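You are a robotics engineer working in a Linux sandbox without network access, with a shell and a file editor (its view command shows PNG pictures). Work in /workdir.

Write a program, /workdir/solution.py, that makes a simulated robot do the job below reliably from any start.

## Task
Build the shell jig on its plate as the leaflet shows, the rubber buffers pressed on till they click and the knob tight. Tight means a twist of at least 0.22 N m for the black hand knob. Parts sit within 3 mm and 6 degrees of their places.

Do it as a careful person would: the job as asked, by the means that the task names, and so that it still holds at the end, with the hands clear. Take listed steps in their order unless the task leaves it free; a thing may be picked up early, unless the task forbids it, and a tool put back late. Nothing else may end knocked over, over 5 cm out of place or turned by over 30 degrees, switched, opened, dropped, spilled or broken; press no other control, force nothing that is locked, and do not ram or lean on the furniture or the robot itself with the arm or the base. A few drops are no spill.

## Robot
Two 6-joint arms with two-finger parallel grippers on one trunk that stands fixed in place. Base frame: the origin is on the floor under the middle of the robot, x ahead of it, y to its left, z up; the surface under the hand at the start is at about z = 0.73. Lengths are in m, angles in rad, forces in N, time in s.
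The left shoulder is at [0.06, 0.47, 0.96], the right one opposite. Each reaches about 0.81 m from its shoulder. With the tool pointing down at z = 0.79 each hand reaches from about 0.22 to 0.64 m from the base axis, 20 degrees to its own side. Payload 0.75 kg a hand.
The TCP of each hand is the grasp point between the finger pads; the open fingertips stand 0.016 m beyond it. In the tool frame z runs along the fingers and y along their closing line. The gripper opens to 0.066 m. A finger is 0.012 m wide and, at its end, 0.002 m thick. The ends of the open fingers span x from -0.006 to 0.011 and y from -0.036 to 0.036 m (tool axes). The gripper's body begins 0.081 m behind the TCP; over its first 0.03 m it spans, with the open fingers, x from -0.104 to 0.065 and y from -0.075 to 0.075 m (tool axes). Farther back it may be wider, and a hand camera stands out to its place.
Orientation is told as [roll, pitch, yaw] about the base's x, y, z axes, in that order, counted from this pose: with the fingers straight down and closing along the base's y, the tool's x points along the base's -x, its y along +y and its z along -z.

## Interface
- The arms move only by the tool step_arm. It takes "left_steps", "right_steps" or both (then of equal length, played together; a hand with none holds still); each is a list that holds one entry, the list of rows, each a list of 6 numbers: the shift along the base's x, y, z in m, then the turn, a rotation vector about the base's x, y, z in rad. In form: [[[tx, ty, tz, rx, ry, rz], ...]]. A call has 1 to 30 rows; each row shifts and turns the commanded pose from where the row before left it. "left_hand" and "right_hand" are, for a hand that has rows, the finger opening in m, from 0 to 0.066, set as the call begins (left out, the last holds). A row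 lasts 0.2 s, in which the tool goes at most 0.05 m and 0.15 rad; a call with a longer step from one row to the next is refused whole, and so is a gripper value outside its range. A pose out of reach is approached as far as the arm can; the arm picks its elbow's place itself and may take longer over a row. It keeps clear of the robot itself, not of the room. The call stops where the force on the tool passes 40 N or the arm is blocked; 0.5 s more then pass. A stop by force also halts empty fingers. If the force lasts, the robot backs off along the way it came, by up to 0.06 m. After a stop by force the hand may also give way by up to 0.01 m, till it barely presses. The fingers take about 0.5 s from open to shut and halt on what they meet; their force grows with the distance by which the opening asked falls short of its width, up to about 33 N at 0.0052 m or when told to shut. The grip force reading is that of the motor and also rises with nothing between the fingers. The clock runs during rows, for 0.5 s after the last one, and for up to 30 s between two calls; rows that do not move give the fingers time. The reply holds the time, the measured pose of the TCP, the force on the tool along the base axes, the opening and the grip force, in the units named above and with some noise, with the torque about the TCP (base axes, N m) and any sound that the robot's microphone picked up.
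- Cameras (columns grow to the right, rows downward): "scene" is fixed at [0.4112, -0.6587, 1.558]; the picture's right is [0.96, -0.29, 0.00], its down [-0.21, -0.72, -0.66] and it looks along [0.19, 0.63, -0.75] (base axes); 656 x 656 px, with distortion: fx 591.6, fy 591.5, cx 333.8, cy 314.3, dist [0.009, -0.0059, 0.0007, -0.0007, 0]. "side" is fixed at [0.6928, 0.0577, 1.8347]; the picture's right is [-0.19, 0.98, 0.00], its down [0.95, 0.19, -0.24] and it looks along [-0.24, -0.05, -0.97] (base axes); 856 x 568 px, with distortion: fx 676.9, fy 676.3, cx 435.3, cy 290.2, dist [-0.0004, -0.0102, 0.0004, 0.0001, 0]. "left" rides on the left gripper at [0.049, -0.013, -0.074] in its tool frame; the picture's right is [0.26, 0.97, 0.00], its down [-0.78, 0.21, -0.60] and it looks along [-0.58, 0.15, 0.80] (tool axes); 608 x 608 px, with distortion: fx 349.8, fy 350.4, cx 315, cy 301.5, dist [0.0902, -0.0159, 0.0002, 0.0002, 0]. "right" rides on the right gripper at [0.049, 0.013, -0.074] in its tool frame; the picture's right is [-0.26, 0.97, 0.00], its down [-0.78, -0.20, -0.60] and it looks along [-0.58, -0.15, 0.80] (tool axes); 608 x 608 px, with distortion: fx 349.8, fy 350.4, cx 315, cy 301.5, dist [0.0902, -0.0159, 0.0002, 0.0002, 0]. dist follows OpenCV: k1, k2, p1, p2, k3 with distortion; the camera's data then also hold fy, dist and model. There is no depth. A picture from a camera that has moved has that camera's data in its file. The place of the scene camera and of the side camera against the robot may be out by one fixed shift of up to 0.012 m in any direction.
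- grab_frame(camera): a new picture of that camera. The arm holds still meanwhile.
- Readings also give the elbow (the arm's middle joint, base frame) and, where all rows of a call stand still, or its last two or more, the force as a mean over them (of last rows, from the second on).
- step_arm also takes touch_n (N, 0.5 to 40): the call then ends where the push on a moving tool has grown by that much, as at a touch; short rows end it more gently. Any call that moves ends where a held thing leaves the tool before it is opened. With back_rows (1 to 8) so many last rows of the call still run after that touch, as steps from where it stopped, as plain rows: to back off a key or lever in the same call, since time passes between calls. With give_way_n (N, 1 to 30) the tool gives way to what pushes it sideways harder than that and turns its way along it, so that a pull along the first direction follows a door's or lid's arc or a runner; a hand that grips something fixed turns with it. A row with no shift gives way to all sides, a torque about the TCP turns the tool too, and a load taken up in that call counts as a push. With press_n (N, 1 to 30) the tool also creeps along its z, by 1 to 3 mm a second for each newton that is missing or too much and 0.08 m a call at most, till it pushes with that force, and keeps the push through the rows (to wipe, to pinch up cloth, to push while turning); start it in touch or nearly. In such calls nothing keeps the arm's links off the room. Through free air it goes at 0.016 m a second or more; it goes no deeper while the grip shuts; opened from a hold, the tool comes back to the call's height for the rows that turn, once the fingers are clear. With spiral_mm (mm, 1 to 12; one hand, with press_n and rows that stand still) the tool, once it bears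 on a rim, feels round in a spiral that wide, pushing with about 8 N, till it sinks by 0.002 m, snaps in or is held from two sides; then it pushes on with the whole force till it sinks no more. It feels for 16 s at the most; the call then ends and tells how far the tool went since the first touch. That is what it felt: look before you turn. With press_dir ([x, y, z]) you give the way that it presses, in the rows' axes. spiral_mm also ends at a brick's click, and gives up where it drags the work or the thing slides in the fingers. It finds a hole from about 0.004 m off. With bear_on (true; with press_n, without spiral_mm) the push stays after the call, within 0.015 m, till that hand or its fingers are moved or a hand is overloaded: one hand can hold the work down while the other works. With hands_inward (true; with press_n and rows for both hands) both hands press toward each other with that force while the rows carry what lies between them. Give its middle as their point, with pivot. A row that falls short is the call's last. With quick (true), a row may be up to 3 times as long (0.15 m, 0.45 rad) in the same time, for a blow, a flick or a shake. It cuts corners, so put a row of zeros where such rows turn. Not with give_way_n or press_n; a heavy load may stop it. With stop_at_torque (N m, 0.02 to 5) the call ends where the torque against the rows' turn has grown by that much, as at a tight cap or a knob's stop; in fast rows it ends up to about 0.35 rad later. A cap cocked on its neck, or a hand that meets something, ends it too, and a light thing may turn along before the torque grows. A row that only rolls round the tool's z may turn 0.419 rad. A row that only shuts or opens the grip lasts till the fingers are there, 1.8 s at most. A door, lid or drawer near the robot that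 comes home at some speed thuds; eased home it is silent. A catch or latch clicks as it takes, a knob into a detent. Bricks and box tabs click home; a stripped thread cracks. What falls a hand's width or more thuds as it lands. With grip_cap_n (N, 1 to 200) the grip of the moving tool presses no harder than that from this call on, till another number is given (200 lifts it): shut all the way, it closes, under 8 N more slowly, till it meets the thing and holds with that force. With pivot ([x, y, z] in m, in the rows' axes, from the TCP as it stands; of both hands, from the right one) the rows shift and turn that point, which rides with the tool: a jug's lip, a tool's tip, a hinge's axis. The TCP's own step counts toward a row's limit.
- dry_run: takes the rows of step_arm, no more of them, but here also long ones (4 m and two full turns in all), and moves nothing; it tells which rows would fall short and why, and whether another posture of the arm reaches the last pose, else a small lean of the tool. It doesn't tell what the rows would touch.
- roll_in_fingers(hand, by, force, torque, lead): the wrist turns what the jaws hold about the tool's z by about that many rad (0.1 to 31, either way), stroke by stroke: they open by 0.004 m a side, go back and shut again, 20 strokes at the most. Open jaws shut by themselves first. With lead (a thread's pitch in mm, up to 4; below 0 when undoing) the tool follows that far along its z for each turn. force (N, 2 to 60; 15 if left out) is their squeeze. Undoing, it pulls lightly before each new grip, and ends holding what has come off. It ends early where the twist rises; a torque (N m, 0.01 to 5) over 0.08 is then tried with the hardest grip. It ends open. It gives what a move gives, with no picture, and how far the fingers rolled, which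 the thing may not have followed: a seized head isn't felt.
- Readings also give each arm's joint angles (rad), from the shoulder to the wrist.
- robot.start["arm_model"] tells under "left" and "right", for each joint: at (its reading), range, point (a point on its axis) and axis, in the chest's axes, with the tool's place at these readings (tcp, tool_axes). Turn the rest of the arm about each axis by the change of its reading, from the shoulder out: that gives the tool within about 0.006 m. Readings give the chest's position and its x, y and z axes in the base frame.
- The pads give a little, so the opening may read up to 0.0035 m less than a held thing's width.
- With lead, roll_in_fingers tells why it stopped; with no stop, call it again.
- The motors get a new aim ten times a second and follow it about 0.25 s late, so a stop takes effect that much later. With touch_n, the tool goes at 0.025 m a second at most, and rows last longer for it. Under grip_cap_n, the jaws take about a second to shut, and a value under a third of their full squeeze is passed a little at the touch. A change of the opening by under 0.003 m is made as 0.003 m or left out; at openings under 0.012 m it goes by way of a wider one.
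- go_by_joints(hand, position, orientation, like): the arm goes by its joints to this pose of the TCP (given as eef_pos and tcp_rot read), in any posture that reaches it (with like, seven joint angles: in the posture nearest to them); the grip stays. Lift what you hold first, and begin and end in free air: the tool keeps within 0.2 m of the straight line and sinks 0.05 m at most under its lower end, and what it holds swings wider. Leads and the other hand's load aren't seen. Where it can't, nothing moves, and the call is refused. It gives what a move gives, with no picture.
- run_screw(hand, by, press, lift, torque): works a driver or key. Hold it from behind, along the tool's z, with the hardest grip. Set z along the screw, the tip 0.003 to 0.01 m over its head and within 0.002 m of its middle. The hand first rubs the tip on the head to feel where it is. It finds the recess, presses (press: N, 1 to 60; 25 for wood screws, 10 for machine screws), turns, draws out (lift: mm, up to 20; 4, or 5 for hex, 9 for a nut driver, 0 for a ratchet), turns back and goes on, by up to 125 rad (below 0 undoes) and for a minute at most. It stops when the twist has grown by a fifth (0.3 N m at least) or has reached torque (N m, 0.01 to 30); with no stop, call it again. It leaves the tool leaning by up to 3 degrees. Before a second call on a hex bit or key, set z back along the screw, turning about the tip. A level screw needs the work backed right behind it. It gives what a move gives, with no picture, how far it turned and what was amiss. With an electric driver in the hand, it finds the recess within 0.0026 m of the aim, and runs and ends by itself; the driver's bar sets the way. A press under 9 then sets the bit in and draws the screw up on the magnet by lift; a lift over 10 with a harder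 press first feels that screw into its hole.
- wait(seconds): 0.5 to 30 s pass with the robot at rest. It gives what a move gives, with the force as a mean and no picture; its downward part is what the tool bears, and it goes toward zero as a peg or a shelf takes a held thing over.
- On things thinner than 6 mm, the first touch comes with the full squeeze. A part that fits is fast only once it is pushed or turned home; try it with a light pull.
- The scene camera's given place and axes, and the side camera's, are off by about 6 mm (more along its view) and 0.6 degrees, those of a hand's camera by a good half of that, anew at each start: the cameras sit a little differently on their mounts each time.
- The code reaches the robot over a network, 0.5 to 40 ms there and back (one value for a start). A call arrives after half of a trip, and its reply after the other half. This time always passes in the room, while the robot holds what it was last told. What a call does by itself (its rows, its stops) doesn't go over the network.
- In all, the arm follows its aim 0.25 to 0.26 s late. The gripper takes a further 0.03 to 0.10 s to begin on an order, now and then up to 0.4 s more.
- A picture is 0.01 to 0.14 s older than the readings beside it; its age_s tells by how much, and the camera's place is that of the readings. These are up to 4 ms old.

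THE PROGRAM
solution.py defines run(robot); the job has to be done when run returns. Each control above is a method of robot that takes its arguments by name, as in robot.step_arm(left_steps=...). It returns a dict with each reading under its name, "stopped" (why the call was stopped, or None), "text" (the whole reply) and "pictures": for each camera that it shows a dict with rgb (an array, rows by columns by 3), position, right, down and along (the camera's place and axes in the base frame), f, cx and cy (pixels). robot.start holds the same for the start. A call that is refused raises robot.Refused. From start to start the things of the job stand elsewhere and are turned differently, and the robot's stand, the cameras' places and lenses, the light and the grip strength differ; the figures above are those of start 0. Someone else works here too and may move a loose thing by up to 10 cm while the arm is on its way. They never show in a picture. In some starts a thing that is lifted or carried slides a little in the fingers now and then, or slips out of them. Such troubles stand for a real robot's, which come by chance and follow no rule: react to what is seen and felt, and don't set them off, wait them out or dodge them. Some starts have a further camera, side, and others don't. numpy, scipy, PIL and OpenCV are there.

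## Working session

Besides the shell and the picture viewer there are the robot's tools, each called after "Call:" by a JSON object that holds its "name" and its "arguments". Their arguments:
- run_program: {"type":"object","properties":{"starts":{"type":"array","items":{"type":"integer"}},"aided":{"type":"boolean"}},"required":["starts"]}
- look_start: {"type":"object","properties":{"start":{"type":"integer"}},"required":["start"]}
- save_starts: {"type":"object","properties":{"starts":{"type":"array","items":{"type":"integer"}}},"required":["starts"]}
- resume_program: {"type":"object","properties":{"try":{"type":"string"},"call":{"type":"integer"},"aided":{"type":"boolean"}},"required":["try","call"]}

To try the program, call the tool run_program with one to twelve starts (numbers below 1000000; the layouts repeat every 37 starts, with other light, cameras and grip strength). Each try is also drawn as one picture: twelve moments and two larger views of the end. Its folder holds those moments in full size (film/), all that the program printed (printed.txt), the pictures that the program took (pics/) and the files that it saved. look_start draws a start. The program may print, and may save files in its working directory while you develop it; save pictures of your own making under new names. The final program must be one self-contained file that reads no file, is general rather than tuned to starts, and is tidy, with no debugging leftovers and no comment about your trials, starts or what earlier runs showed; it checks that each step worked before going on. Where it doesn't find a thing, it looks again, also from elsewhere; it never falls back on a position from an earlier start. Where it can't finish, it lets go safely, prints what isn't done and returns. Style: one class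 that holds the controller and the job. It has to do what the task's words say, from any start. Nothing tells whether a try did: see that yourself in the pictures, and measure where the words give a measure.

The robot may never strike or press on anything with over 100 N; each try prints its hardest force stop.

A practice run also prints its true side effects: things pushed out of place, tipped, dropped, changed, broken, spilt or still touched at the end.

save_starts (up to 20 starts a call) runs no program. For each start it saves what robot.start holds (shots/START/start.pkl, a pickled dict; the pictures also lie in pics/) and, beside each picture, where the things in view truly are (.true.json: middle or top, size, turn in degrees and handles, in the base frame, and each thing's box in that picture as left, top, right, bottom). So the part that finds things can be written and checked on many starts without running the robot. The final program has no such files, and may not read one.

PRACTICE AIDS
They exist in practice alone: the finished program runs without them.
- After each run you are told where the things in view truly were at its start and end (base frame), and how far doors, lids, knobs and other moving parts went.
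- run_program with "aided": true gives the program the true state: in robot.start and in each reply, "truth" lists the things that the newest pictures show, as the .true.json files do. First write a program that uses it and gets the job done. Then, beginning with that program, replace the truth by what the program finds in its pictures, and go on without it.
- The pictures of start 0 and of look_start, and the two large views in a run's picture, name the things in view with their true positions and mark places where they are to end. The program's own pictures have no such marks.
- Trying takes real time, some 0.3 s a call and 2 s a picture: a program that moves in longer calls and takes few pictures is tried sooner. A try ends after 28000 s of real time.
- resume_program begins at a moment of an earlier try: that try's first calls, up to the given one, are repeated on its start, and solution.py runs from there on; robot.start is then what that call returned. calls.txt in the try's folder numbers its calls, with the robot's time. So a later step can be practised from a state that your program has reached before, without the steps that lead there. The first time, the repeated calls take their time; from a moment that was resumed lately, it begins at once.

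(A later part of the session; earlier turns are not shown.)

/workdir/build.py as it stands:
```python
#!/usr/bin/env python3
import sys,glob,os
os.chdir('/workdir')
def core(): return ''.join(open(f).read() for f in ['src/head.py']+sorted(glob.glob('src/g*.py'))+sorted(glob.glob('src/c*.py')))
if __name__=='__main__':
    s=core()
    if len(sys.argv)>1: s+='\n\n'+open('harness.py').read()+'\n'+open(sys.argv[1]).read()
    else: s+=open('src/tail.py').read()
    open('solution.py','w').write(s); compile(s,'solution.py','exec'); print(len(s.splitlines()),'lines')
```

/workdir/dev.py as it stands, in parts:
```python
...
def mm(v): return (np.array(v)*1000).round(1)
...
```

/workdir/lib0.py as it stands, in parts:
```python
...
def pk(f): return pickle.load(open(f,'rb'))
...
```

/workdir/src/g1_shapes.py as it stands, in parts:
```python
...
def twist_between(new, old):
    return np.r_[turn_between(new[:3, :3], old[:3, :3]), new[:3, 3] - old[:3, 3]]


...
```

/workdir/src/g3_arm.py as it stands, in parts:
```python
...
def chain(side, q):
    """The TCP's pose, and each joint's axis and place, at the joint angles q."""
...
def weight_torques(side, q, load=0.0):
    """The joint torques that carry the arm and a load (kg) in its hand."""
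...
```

```bash
cd /workdir; head -48 runs/008_start6/printed.txt | cut -c1-200; cat > t.py <<'E'
from dev import *
D=pk('runs/008_start6/dev.pkl')
for d in D['drives']:
    if 275<d.n<300 or 30<d.n<60: print(d.n,d.rows,'want',mm(d.goal-d.q0).round(),'got',mm(d.q-d.q0).round(),'lag',mm(d.aim-d.q).round(),d.q[1:3].round(2))
E
python3 t.py
```

```text
[0 2s] mount 0.855540262846347
[0 2s] mount 0.8775367685779419
time_s: 5.5
left_eef_pos: [0.311, 0.4456, 1.0359]
left_tcp_rot: [-0.002, 0.014, -0.003]
left_contact_force: [8.1, -1.1, 3.3]
left_moment: [-0.01, -0.18, 0.01]
left_finger_gap: 0.066
left_gripper_force: 0.1
left_joint angles: [0.094, -0.34, 0.0, 2.002, 0.002, 1.494, 0.091]
left_elbow: [0.0159, 0.474, 1.2632]
right_eef_pos: [0.3101, -0.4449, 1.0359]
right_tcp_rot: [-0.002, 0.017, 0.004]
right_contact_force: [8.3, 0.8, 4.8]
right_moment: [0.02, 0.29, 0.01]
right_finger_gap: 0.066
right_gripper_force: 0.0
right_joint angles: [0.099, -0.339, 0.0, 2.0, 0.0, 1.499, 0.096]
right_elbow: [0.016, -0.4742, 1.263]
chest position: [-0.0001, 0.0, 0.9603]
chest axes: [[1.0, -0.0001, 0.0], [0.0001, 1.0, 0.0], [0.0, 0.0, 1.0]]
[3 13s] board 0.6318640948515983 [0.52281761 0.02337777 0.742     ]
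[5 23s] look left im 1 score 0.71 corr [-28.1 -16.2  11.9   1.6 -11.    3. ]
[7 28s] look left im 2 score 0.73 corr [-1.4 -1.8 -0.9 -1.9  0.4 -1.1]
[9 33s] look left im 3 score 0.77 corr [-2.2 -1.1 -1.  -0.5  0.9 -0.8]
[9 33s] [-10.1   7.1 -14.2  -6.6 -31.3 -21.3   0.    0.9  -0.5   0.1   1.2  -0.2  -0.    0.5   4.8  -1.1  -1.7  -0.5   0.3   0.   -0.1   0.   -0.3   0.3   0.1  -0.    0.2]
[13 47s] look right im 4 score 0.76 corr [-25.1   2.    9.4   4.4  -8.3   2.2]
[15 51s] look right im 5 score 0.76 corr [-0.6 -0.2  2.9 -1.5  0.4 -1.3]
[17 55s] look right im 6 score 0.73 corr [ 1.8 -1.3  1.3 -0.6  0.9  0.7]
[17 55s] [ -1.8   6.1   0.5 -14.9   7.8 -13.2   0.    0.7  -0.    0.2  -0.2  -0.1   2.3  -4.3   7.4   1.1  -0.2  -0.3   0.4   0.3  -0.1  -0.   -0.   -0.5  -0.    0.3  -0.1]
[17 55s] CHECKPOINT cal
[18 57s] arrived [-7.2  8.8 -6.3 -0.3 -0.4 -0.3] q [ 0.6   0.77  1.03  0.09  1.16 -0.43]
[24 62s]   settle False 6 [ 2.6  0.4 -1.9  0.2  1.   0.2] [  0. -10. -28.  -6.  -6.  -5.   3.   0.  17.   7.   8.   5.]
[30 66s]   settle False 6 [-1.2 -4.6  0.   0.1  0.9 -2. ] [  0.  -9. -25.  -3.  -3.  -5.   3.   0.  19.   7.  10.   5.]
[33 68s]   settle True 3 [ 0.1 -4.9 -0.6 -0.3  0.3 -0. ] [  0.  -6. -25.  -0.  -9.  -4.   3.   1.  19.   8.  10.   3.]
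[37 70s]   settle True 4 [ 1.6 -4.3  0.3 -0.2  0.1  0. ] [  0.   0. -37.  -0.   8.   2.   3.   7.   1.   8.  11.   3.]
[38 72s] arrived [-2.3 -2.2  5.3  1.7  2.8  0.4] q [ 0.6   0.32  1.68  0.41  0.83 -0.97]
[44 76s]   settle False 6 [-2.   4.8 -1.4 -0.8 -0.5 -2.2] [  0.  -3. -24.   0. -11.  -8.  -3.   2.  18.  10.   2.   2.]
[50 80s]   settle False 6 [ 0.6 10.6  1.3 -1.6 -0.6 -1.8] [  0.  -5. -22.  -1. -10.  -1.  -3.  -2.  22.   6.   2.   5.]
[56 84s]   settle False 6 [ 9.3 -4.5  7.3 -0.6  1.4  1.7] [  1.  -1. -24.  -6.  -4.  -6.  -3.  -2.  18.   6.   6.  14.]
[58 86s]   settle True 2 [ 0.1 -4.2  3.1  0.  -0.1  0. ] [  1.  -7. -24.  -0.  -4.  -6.  -3.  -0.  18.   6.   3.   6.]
[59 87s] look right im 7 score 0.70 corr [ 2.   1.2  4.2 -0.1  0.4 -2.1]
[60 90s] arrived [-2.5 10.3  5.5 -1.4  1.1 -0.9] q [ 0.72  0.75  0.93 -0.2   1.21  0.78]
[64 93s]   settle True 4 [-4.6 -3.9 -1.4  0.3  0.2  0.3] [ -0. -10. -19.  -5. -17.  -4.  -3.  -3.  30.   4.  -1.   7.]
[70 97s]   settle False 6 [ 0.6 -2.9  0.6 -0.1  0.8 -0.3] [ -2. -10. -11.  -8.   1.  -4.  -3.  -6.  16.  -0.  -8.   7.]
[76 101s]   settle False 6 [ 1.5  3.7 -2.7 -1.4 -0.1  0.4] [ -2.  -7. -26.  -8.   0.  -0.  -0.   2.  14.   4.   1.   6.]
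[82 105s]   settle False 6 [ 0.7 -0.7 -4.1  0.7  0.7 -0.1] [ -2. -11. -26.  -9. -10.  -2.  -0.  -2.  22.  -2.  -4.   6.]
[83 107s] arrived [-4.3 -5.9 -3.   0.6 -1.2  1. ] q [ 0.58  0.87  0.78  0.04  1.38 -0.34]
31 1 want [ 0. -9.  9. -1.  3.  1.] got [ -1. -10.   9.  -2.   9.   0.] lag [ -0. -38.  -5.   2.  -1.   2.] [0.76 1.05]
32 1 want [ 0.  0.  0.  4. -5. -1.] got [ 0. -2.  2.  2.  0.  0.] lag [ -0. -36.  -7.   5.  -4.  -2.] [0.76 1.05]
33 1 want [ 0.  3.  0.  2. -9. -1.] got [  1.   0.   5.   1. -14.   0.] lag [ -1.  -4. -12.   6.   2.  -3.] [0.76 1.06]
34 1 want [  0.  28.  18.  -0. -42.  -3.] got [  0.  30.  14.   2. -36.  -3.] lag [-1. -7. -0.  4. -4. -3.] [0.79 1.07]
35 1 want [ 0. -3.  5. -2. -6. -0.] got [  0.  -9.  21.  -2. -13.  -2.] lag [ -1. -32. -17.   2.   3.  -1.] [0.78 1.09]
36 1 want [  0.   6. -17.  -0.   8.   2.] got [-1.  2. -7.  2.  0. -2.] lag [ -0.  -3. -24.  -0.   7.   6.] [0.78 1.08]
37 1 want [  0.   5. -11.   1.   9.   2.] got [ 0.  0. -2.  2.  0.  0.] lag [ -0.   2. -33.  -2.  16.   8.] [0.78 1.08]
38 11 want [  -4. -467.  612.  318. -259. -530.] got [   0. -459.  597.  312. -253. -527.] lag [ -3. -32.  -1.  12.  -3.  -7.] [0.32 1.68]
39 1 want [-5. -9. 15.  8. -5. -5.] got [-2. -9. 14.  7. -1. -2.] lag [ -6. -32.  -0.  12.  -6. -10.] [0.32 1.69]
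40 1 want [ 0.  0.  0. -8. -4.  5.] got [ -2.  -2.   2. -10.  -4.  16.] lag [ -4. -30.  -2.   4.  -6.  -3.] [0.31 1.7 ]
41 1 want [  0.   3.   0.  10.  -2. -18.] got [  0.   5.   5.  15.  -9. -26.] lag [-4.  0. -7.  7.  1. -2.] [0.32 1.7 ]
42 1 want [ 0. -3. -6. -6.  9.  9.] got [  0.  -7. -26.  -5.  28.   7.] lag [ -4. -28. -13.   3.  -3.  -1.] [0.31 1.67]
43 1 want [  0.   5.  20.  -1. -19.   2.] got [  0.   6.  24.  -2. -12.   2.] lag [-4. -1. -4.  4. -6. -2.] [0.32 1.7 ]
44 1 want [ 0.  0. -3.  2. -9. -2.] got [ 0.  1.  0.  2. -9.  0.] lag [ -4.  -2. -16.   6.  -6.  -4.] [0.32 1.7 ]
45 1 want [ 0. -5.  0. -3. -1.  0.] got [-2. -3. -3. -2.  0. -2.] lag [ -2. -29. -13.   2.  -6.  -2.] [0.32 1.7 ]
46 1 want [ 0.  0.  3.  5.  0. -4.] got [ 0. -5.  5.  7. -3. -7.] lag [ -2. -24.  -6.   4.  -3.  -1.] [0.31 1.7 ]
47 1 want [ 0.  3. -3. -3.  6.  5.] got [ 0.  5. -7. -7.  3.  3.] lag [ -2.  -3. -12.   6.  -0.  -0.] [0.32 1.69]
48 1 want [0. 0. 5. 5. 1. 0.] got [ 0.  0.  2.  0.  0. -1.] lag [-2. -3. -4.  9.  1.  1.] [0.32 1.7 ]
49 1 want [0. 0. 3. 5. 0. 1.] got [0. 2. 1. 9. 0. 0.] lag [-2. -5. -2.  5.  1.  1.] [0.32 1.7 ]
50 1 want [ 0. -5.  0. -6.  4.  4.] got [-1. -2.  4.  0.  7.  0.] lag [ -1. -32.  -6.  -0.  -2.   5.] [0.32 1.7 ]
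51 1 want [  9.   9. -12.  -8.  -9.  12.] got [ 14.  10. -12. -17. -10.  26.] lag [ -1.  -4. -12.   8.  -6. -10.] [0.33 1.69]
52 1 want [ -5.   0.   0.   8.  -0. -14.] got [-4.  2. -2.  0.  0. -5.] lag [ -6.  -6. -10.  13.  -6. -10.] [0.33 1.69]
53 1 want [ 0. -3.  0.  5.  3. -6.] got [ -3.  -3.   0.  12.   2. -14.] lag [ -3. -32. -10.   6.  -1.  -2.] [0.32 1.69]
54 1 want [ 3.  0.  0. -7.  1.  8.] got [ 0. -2. -2. -2.  1.  3.] lag [  2. -30.  -8.   4.  -2.  -4.] [0.32 1.68]
55 1 want [ 3.  0.  5. -4. -4.  4.] got [ 1. -2.  7.  0. -7.  0.] lag [  4. -28.  -4.  -0.  -2.   0.] [0.32 1.69]
56 1 want [ 0.  5. -3.  2.  5. -2.] got [  2.   0.   0.   9.   0. -12.] lag [  2.   1. -15.  -0.   4.   8.] [0.32 1.69]
57 1 want [  0.  34.  23.   8. -47. -15.] got [  0.  39.  21.   2. -42.  -2.] lag [ 2. -4. -2.  6. -7. -5.] [0.36 1.71]
58 1 want [  0.  -5.   3.   8.  -7. -14.] got [  0.  -6.   5.   8. -10. -19.] lag [  2. -31.  -4.   6.  -5.   0.] [0.35 1.72]
276 8 want [ -26.  140. -405.  134.  285. -731.] got [ -26.  146. -405.  128.  293. -727.] lag [ -4. -12.  -3.   3.  -9.  -4.] [0.99 0.58]
277 1 want [  0.  -8.   3.   5. -10.  -4.] got [  0.  -7.   0.   2. -10.   0.] lag [ -4. -45.   7.   6. -13.  -8.] [0.98 0.58]
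278 1 want [ 0.  0.  3.  3. -0. -4.] got [ 0. -1.  1.  0. -2. -7.] lag [ -4. -44.   9.   9. -11.  -4.] [0.98 0.58]
279 1 want [0. 0. 3. 3. 1. 3.] got [ 0. -6. 18.  8. -7.  3.] lag [ -4. -38.  -6.   4.  -1.  -1.] [0.98 0.6 ]
280 1 want [  0.   6. -15.  -5.   8.   0.] got [ 0. -1.  9. -5. -7. -2.] lag [ -4.  -5. -28.  -0.  15.   1.] [0.98 0.61]
281 1 want [  0.   8. -24.  -0.  16.   2.] got [ -2.  14. -39.  -2.  35.   0.] lag [ -2. -12.  -9.   2.  -5.   2.] [0.99 0.57]
282 1 want [  0.  -8.  14.   7. -18.  -0.] got [  0.  -9.   5.   6. -26.   4.] lag [ -2. -44.   3.   5.  -5.  -2.] [0.98 0.57]
283 1 want [ 0. -6. 24.  2.  0. -5.] got [ 0. -4. 16.  3.  1. -9.] lag [ -2. -46.  11.   4.  -6.  -0.] [0.98 0.59]
284 1 want [ 0. -3.  8. -1.  1.  4.] got [ 0. -8. 25.  0. -7.  4.] lag [ -2. -41.  -6.  -1.   1.   2.] [0.97 0.61]
285 1 want [  0.   6. -17.  -1.   6.  -0.] got [  0.   3. -13.  -3.   2.   5.] lag [ -2.  -8. -13.   1.  -0.  -3.] [0.97 0.6 ]
286 1 want [ 0.  3. -5.  2.  5. -5.] got [  0.   7. -14.   0.   7.   0.] lag [ -2. -12.  -3.   6.  -2.  -5.] [0.98 0.59]
287 1 want [ 0. -5. 11.  2. -3. -5.] got [  0.   2. -10.   3.  11.  -7.] lag [ -2. -47.  14.   5. -18.  -3.] [0.98 0.58]
288 1 want [  0.  -6.  20.  -1. -13.   2.] got [  0. -11.  33.  -3. -27.   3.] lag [ -2. -42.   1.   2.  -4.   1.] [0.97 0.61]
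289 1 want [  0. -17.  34.  -2. -11.  -2.] got [  0. -10.  21.   0.  -5.   0.] lag [ -2. -49.  13.   0. -10.  -5.] [0.96 0.63]
290 1 want [ 0. -8. 12. -2. -5. -2.] got [  0. -11.  18.   0.  -3.   0.] lag [ -2. -46.   8.  -2. -13.  -8.] [0.95 0.65]
291 1 want [ 0.  3. -6. -2. -2. -2.] got [ 0.  2. -2. -2. -4. -8.] lag [ -2. -11.  -7.  -2. -10.  -1.] [0.95 0.65]
292 1 want [  0.   9.  47.   1. -57.   2.] got [  0.  11.  38.  -2. -50.   0.] lag [ -2. -13.  17.   0. -17.   2.] [0.96 0.68]
293 1 want [ 0.  0.  9.  3. -8.  2.] got [ 0.  1.  9.  0. -7.  5.] lag [ -2. -14.  17.   8. -18.  -1.] [0.96 0.69]
294 1 want [ 0. -3.  0.  3.  1. -3.] got [  0. -15.  30.  11. -20.  -4.] lag [ -2. -34. -13.  -1.   2.  -1.] [0.95 0.72]
295 1 want [  0.  12. -29.  -8.  19.   1.] got [ 0.  0. -7. -7.  6.  0.] lag [ -2.  -1. -29.  -3.  11.  -1.] [0.95 0.72]
296 1 want [  0.  12. -23.  -1.  14.   1.] got [  0.  22. -46.  -2.  33.   0.] lag [ -2. -11.  -4.  -2.  -7.  -1.] [0.97 0.67]
297 1 want [  0.  -9.  24.   1. -21.   1.] got [  0.  -1.  44.  -2. -33.  -1.] lag [ -2. -42.  -2.  -0.  -6.   0.] [0.97 0.71]
298 14 want [  80. -467.  832.  269. -469. -514.] got [  82. -473.  841.  260. -479. -510.] lag [  1. -28. -12.   9.   4.  -5.] [0.5  1.56]
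299 1 want [ 0.  6. -9.  4.  9.  0.] got [ 0.  1.  0.  9.  0. -5.] lag [  1.  -5. -15.   4.   2.  -0.] [0.5  1.56]
```

```bash
cd /workdir; cat > t.py <<'E'
from dev import *
D=pk('runs/008_start6/dev.pkl')
X=[];Y=[];W=[]
for d in D['drives']:
    T,A,P=chain(d.side,d.q); tau=-(np.cross(A,T[:3,3]-P)@np.array(d.F)+A@np.array(d.M))
    if 275<d.n<298 or 38<d.n<58: print(d.n,'got',mm(d.q-d.q0).round(),'lag',mm(d.aim-d.q).round(),'tau',tau.round(2),'cart',mm(twist_between(chain(d.side,d.aim)[0],T)).round(1))
    X.append(d.aim-d.q);Y.append(tau);W.append(weight_torques(d.side,d.q))
X,Y,W=map(np.array,(X,Y,W))
for j in range(6):
    A=np.c_[X[:,j],W[:,j],np.ones(len(X))]; x=np.linalg.lstsq(A,Y[:,j],rcond=None)[0]; print('  k',j,x.round(2),np.std(Y[:,j]-A@x).round(3),np.std(Y[:,j]).round(3))
print(D['log'][40][1],D['log'][40][2]['text'])
E
python3 t.py
```

```text
39 got [-2. -9. 14.  7. -1. -2.] lag [ -6. -32.  -0.  12.  -6. -10.] tau [ 0.61 -0.74  3.31 -0.19  2.17  0.02] cart [ 28.2 -30.   -4.4   3.2   0.3  16.5]
40 got [ -2.  -2.   2. -10.  -4.  16.] lag [ -4. -30.  -2.   4.  -6.  -3.] tau [ 0.53 -1.36  1.58 -0.17  1.57 -0.1 ] cart [ 22.9 -31.2  -4.8   3.5   0.4  15.8]
41 got [  0.   5.   5.  15.  -9. -26.] lag [-4.  0. -7.  7.  1. -2.] tau [-0.62  1.82  1.26 -0.3  -0.1   0.05] cart [ 8.2 -2.3 -4.4  2.5  0.6  2.5]
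42 got [  0.  -7. -26.  -5.  28.   7.] lag [ -4. -28. -13.   3.  -3.  -1.] tau [ 0.04 -3.43 -1.83  0.23  0.21 -0.05] cart [ 25.6 -35.2  -4.6   5.2   1.5  18.4]
43 got [  0.   6.  24.  -2. -12.   2.] lag [-4. -1. -4.  4. -6. -2.] tau [ 0.57  1.66  1.57 -0.22  0.27 -0.1 ] cart [ 7.6 -8.5 -5.9  3.3  0.2  2.3]
44 got [ 0.  1.  0.  2. -9.  0.] lag [ -4.  -2. -16.   6.  -6.  -4.] tau [-0.58 -0.19 -2.8   0.35 -1.95  0.08] cart [ 16.6 -18.3  -5.2   6.    2.5   6.9]
45 got [-2. -3. -3. -2.  0. -2.] lag [ -2. -29. -13.   2.  -6.  -2.] tau [ 0.28 -3.08 -1.25  0.22  0.43 -0.07] cart [ 27.2 -39.9  -3.1   5.5   2.6  19.2]
46 got [ 0. -5.  5.  7. -3. -7.] lag [ -2. -24.  -6.   4.  -3.  -1.] tau [-0.19 -1.02  2.   -0.14  1.8   0.1 ] cart [ 21.4 -26.2  -3.9   3.1   1.5  14.4]
47 got [ 0.  5. -7. -7.  3.  3.] lag [ -2.  -3. -12.   6.  -0.  -0.] tau [-0.7  -0.84 -3.49  0.23 -1.8  -0.03] cart [12.6 -9.2 -4.3  3.3  2.1  5.7]
48 got [ 0.  0.  2.  0.  0. -1.] lag [-2. -3. -4.  9.  1.  1.] tau [-0.45  1.71  1.53 -0.31  0.32  0.02] cart [10.1  0.5 -6.1  0.9  1.1  3. ]
49 got [0. 2. 1. 9. 0. 0.] lag [-2. -5. -2.  5.  1.  1.] tau [-0.37  1.83  1.52 -0.15  0.41  0.12] cart [ 6.9 -1.5 -4.4  0.7  0.3  3.1]
50 got [-1. -2.  4.  0.  7.  0.] lag [ -1. -32.  -6.  -0.  -2.   5.] tau [-0.12 -1.71  1.75 -0.17  1.88  0.04] cart [ 21.9 -30.5  -5.6   2.8   1.3  17.4]
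51 got [ 14.  10. -12. -17. -10.  26.] lag [ -1.  -4. -12.   8.  -6. -10.] tau [-0.31 -0.29 -2.93  0.19 -2.   -0.03] cart [ 16.4 -17.4   1.7   4.1   3.1   6.6]
52 got [-4.  2. -2.  0.  0. -5.] lag [ -6.  -6. -10.  13.  -6. -10.] tau [-0.4  -0.1  -2.    0.25 -1.3   0.06] cart [ 19.7 -15.4  -4.8   5.1   1.5   7.2]
53 got [ -3.  -3.   0.  12.   2. -14.] lag [ -3. -32. -10.   6.  -1.  -2.] tau [ 0.02 -2.6  -0.38  0.18  0.85  0.03] cart [ 28.7 -33.4  -4.6   4.3   1.8  19.7]
54 got [ 0. -2. -2. -2.  1.  3.] lag [  2. -30.  -8.   4.  -2.  -4.] tau [ 0.35 -2.48 -0.23  0.1   0.95 -0.05] cart [ 24.5 -33.3   3.3   2.3   3.1  17.9]
55 got [ 1. -2.  7.  0. -7.  0.] lag [  4. -28.  -4.  -0.  -2.   0.] tau [ 0.45 -0.31  3.42 -0.26  2.09  0.04] cart [ 18.7 -28.4   2.9   0.9   2.7  15.3]
56 got [  2.   0.   0.   9.   0. -12.] lag [  2.   1. -15.  -0.   4.   8.] tau [-0.15  0.51 -0.99  0.03 -0.59 -0.05] cart [ 7.1 -4.8 -3.7  2.4  3.   4.4]
57 got [  0.  39.  21.   2. -42.  -2.] lag [ 2. -4. -2.  6. -7. -5.] tau [ 0.2   2.05  1.79 -0.14  0.24  0.06] cart [ 10.1 -10.5   0.4   1.2   2.3   3.5]
276 got [ -26.  146. -405.  128.  293. -727.] lag [ -4. -12.  -3.   3.  -9.  -4.] tau [-0.03 -2.96 -5.48  0.17 -4.99 -0.01] cart [-19.  -16.2  -0.8   0.5  -3.9   8.8]
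277 got [  0.  -7.   0.   2. -10.   0.] lag [ -4. -45.   7.   6. -13.  -8.] tau [0.19 1.19 4.08 0.   4.33 0.04] cart [-39.7 -33.2   2.6   1.4  -4.2  25.8]
278 got [ 0. -1.  1.  0. -2. -7.] lag [ -4. -44.   9.   9. -11.  -4.] tau [ 0.52  1.15  4.27  0.18  4.68 -0.02] cart [-33.4 -32.9  -0.4   1.3  -3.2  24.5]
279 got [ 0. -6. 18.  8. -7.  3.] lag [ -4. -38.  -6.   4.  -1.  -1.] tau [ 0.07  2.41  6.19 -0.02  6.12  0.01] cart [-35.  -28.5  -3.2   0.8  -4.2  25.3]
280 got [ 0. -1.  9. -5. -7. -2.] lag [ -4.  -5. -28.  -0.  15.   1.] tau [-0.26  1.07  0.98 -0.11  0.61 -0.01] cart [-14.8 -10.1  -4.1  -0.3  -3.8  11.8]
281 got [ -2.  14. -39.  -2.  35.   0.] lag [ -2. -12.  -9.   2.  -5.   2.] tau [-0.25 -3.31 -5.63 -0.06 -5.   -0.02] cart [-19.4 -15.7  -3.8   1.3  -3.4  10. ]
282 got [  0.  -9.   5.   6. -26.   4.] lag [ -2. -44.   3.   5.  -5.  -2.] tau [0.25 1.89 5.59 0.03 5.83 0.  ] cart [-35.2 -29.8   0.3   1.6  -2.7  26.2]
283 got [ 0. -4. 16.  3.  1. -9.] lag [ -2. -46.  11.   4.  -6.  -0.] tau [0.2  1.65 5.4  0.   5.83 0.01] cart [-30.9 -26.   -2.1   0.8  -1.9  24.5]
284 got [ 0. -8. 25.  0. -7.  4.] lag [ -2. -41.  -6.  -1.   1.   2.] tau [ 0.54  2.03  6.03 -0.05  6.06  0.02] cart [-38.1 -24.9  -3.4   0.9  -3.9  26.8]
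285 got [  0.   3. -13.  -3.   2.   5.] lag [ -2.  -8. -13.   1.  -0.  -3.] tau [-0.74 -3.15 -5.35 -0.15 -4.61 -0.03] cart [-17.7 -12.3   1.4   0.9  -3.2   9.3]
286 got [  0.   7. -14.   0.   7.   0.] lag [ -2. -12.  -3.   6.  -2.  -5.] tau [ 0.02 -2.38 -4.2   0.06 -3.73 -0.01] cart [-11.9 -14.4   3.2   1.1  -1.6   8.7]
287 got [  0.   2. -10.   3.  11.  -7.] lag [ -2. -47.  14.   5. -18.  -3.] tau [-0.61 -2.81 -1.98 -0.03 -0.62  0.01] cart [-39.9 -32.7  -0.1   2.   -3.4  24.8]
288 got [  0. -11.  33.  -3. -27.   3.] lag [ -2. -42.   1.   2.  -4.   1.] tau [ 0.51  2.1   6.07 -0.13  6.1  -0.02] cart [-36.6 -28.4  -2.9   1.5  -3.4  25.9]
289 got [  0. -10.  21.   0.  -5.   0.] lag [ -2. -49.  13.   0. -10.  -5.] tau [ 0.51  1.71  5.82 -0.02  6.05 -0.02] cart [-38.7 -26.1   2.6   0.6  -2.9  25.7]
290 got [  0. -11.  18.   0.  -3.   0.] lag [ -2. -46.   8.  -2. -13.  -8.] tau [ 0.8   2.02  6.1   0.08  5.96 -0.02] cart [-43.9 -26.8   4.4   1.   -4.2  25.6]
291 got [ 0.  2. -2. -2. -4. -8.] lag [ -2. -11.  -7.  -2. -10.  -1.] tau [-0.2  -1.85 -3.91 -0.07 -3.7  -0.03] cart [-25.  -14.7  -1.3   1.2  -4.5   9.5]
292 got [  0.  11.  38.  -2. -50.   0.] lag [ -2. -13.  17.   0. -17.   2.] tau [-0.31  2.84  2.03 -0.29  0.56 -0.02] cart [-10.7  -7.8  -5.6  -0.4  -1.5   2.9]
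293 got [ 0.  1.  9.  0. -7.  5.] lag [ -2. -14.  17.   8. -18.  -1.] tau [-0.27  2.89  2.21 -0.08  0.74  0.02] cart [ -8.3 -14.6  -3.    0.9  -0.9   3.5]
294 got [  0. -15.  30.  11. -20.  -4.] lag [ -2. -34. -13.  -1.   2.  -1.] tau [ 0.5   1.62  5.9   0.11  5.56 -0.01] cart [-37.4 -24.9  -1.1   2.   -5.2  24.7]
295 got [ 0.  0. -7. -7.  6.  0.] lag [ -2.  -1. -29.  -3.  11.  -1.] tau [-0.16 -1.15 -3.07 -0.1  -2.83 -0.04] cart [-17.3  -8.2  -0.2   1.   -4.5   9.8]
296 got [  0.  22. -46.  -2.  33.   0.] lag [ -2. -11.  -4.  -2.  -7.  -1.] tau [ 0.05 -3.13 -5.73  0.05 -4.73 -0.01] cart [-19.5 -10.6  -1.7   0.6  -3.7   8. ]
297 got [  0.  -1.  44.  -2. -33.  -1.] lag [ -2. -42.  -2.  -0.  -6.   0.] tau [0.6  1.83 6.13 0.11 5.74 0.02] cart [-41.4 -28.2  -2.7   2.3  -5.5  26.3]
  k 0 [27.23  0.    0.01] 0.54 0.543
  k 1 [32.75 -0.08 -0.26] 1.566 1.65
  k 2 [190.96   0.97   5.25] 2.615 3.135
  k 3 [10.62 -0.08 -0.02] 0.153 0.158
  k 4 [-114.81    3.24    1.02] 2.421 2.508
  k 5 [-0.37 -1.37 -0.01] 0.054 0.054
{'right_steps': [[[-0.0015714117266431016, 0.0016674107694561735, -0.016175406414485338, -0.008629314327725922, 0.025749836677931286, 0.014247734718646442], [0.0, 0.0, 0.0, 0.0, 0.0, 0.0]]]} time_s: 74.8
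left_eef_pos: [0.2994, 0.4506, 1.0323]
left_tcp_rot: [0.012, 0.042, -0.012]
left_contact_force: [1.9, -0.4, -0.2]
left_moment: [0.01, 0.02, 0.02]
left_finger_gap: 0.066
left_gripper_force: 0.2
left_joint angles: [0.089, -0.36, 0.0, 2.03, -0.009, 1.515, 0.077]
left_elbow: [0.0101, 0.474, 1.2621]
right_eef_pos: [0.4286, -0.1478, 0.9166]
right_tcp_rot: [0.007, -0.459, 1.329]
right_contact_force: [-0.3, 1.0, 4.3]
right_moment: [-0.16, 0.23, 0.15]
right_finger_gap: 0.066
right_gripper_force: 0.1
right_joint angles: [0.595, 0.319, 0.0, 1.7, 0.422, 0.82, -0.979]
right_elbow: [0.1851, -0.385, 1.2261]
right joints allow a turn about the tool's z of: [4.014, -2.094]
chest position: [-0.0001, 0.0, 0.9603]
chest axes: [[1.0, 0.0, 0.0], [0.0, 1.0, 0.0], [0.0, 0.0, 1.0]]
```

```bash
cd /workdir && ls && wc -l src/*
```

```text
G.pkl
a1.py
a2.py
a3.py
a4.py
b1.py
b2.py
b3.py
ba.py
ba0.pkl
ba1.pkl
ba2.pkl
ba2.py
ba3.py
base.py
build.py
cams.pkl
cams2.pkl
cams7.pkl
dev.py
e1.py
fing.pkl
harness.py
kin.py
lib0.py
m1.py
m2.py
meas.py
pics
runs
shots
solution.py
sp.py
src
start0
t.py
v
  131 src/c1_motion.py
   89 src/c2_room.py
   94 src/c3_look.py
  136 src/g1_shapes.py
  166 src/g2_view.py
  109 src/g3_arm.py
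  143 src/g4_things.py
   10 src/g5_const.py
    7 src/head.py
  885 total
```

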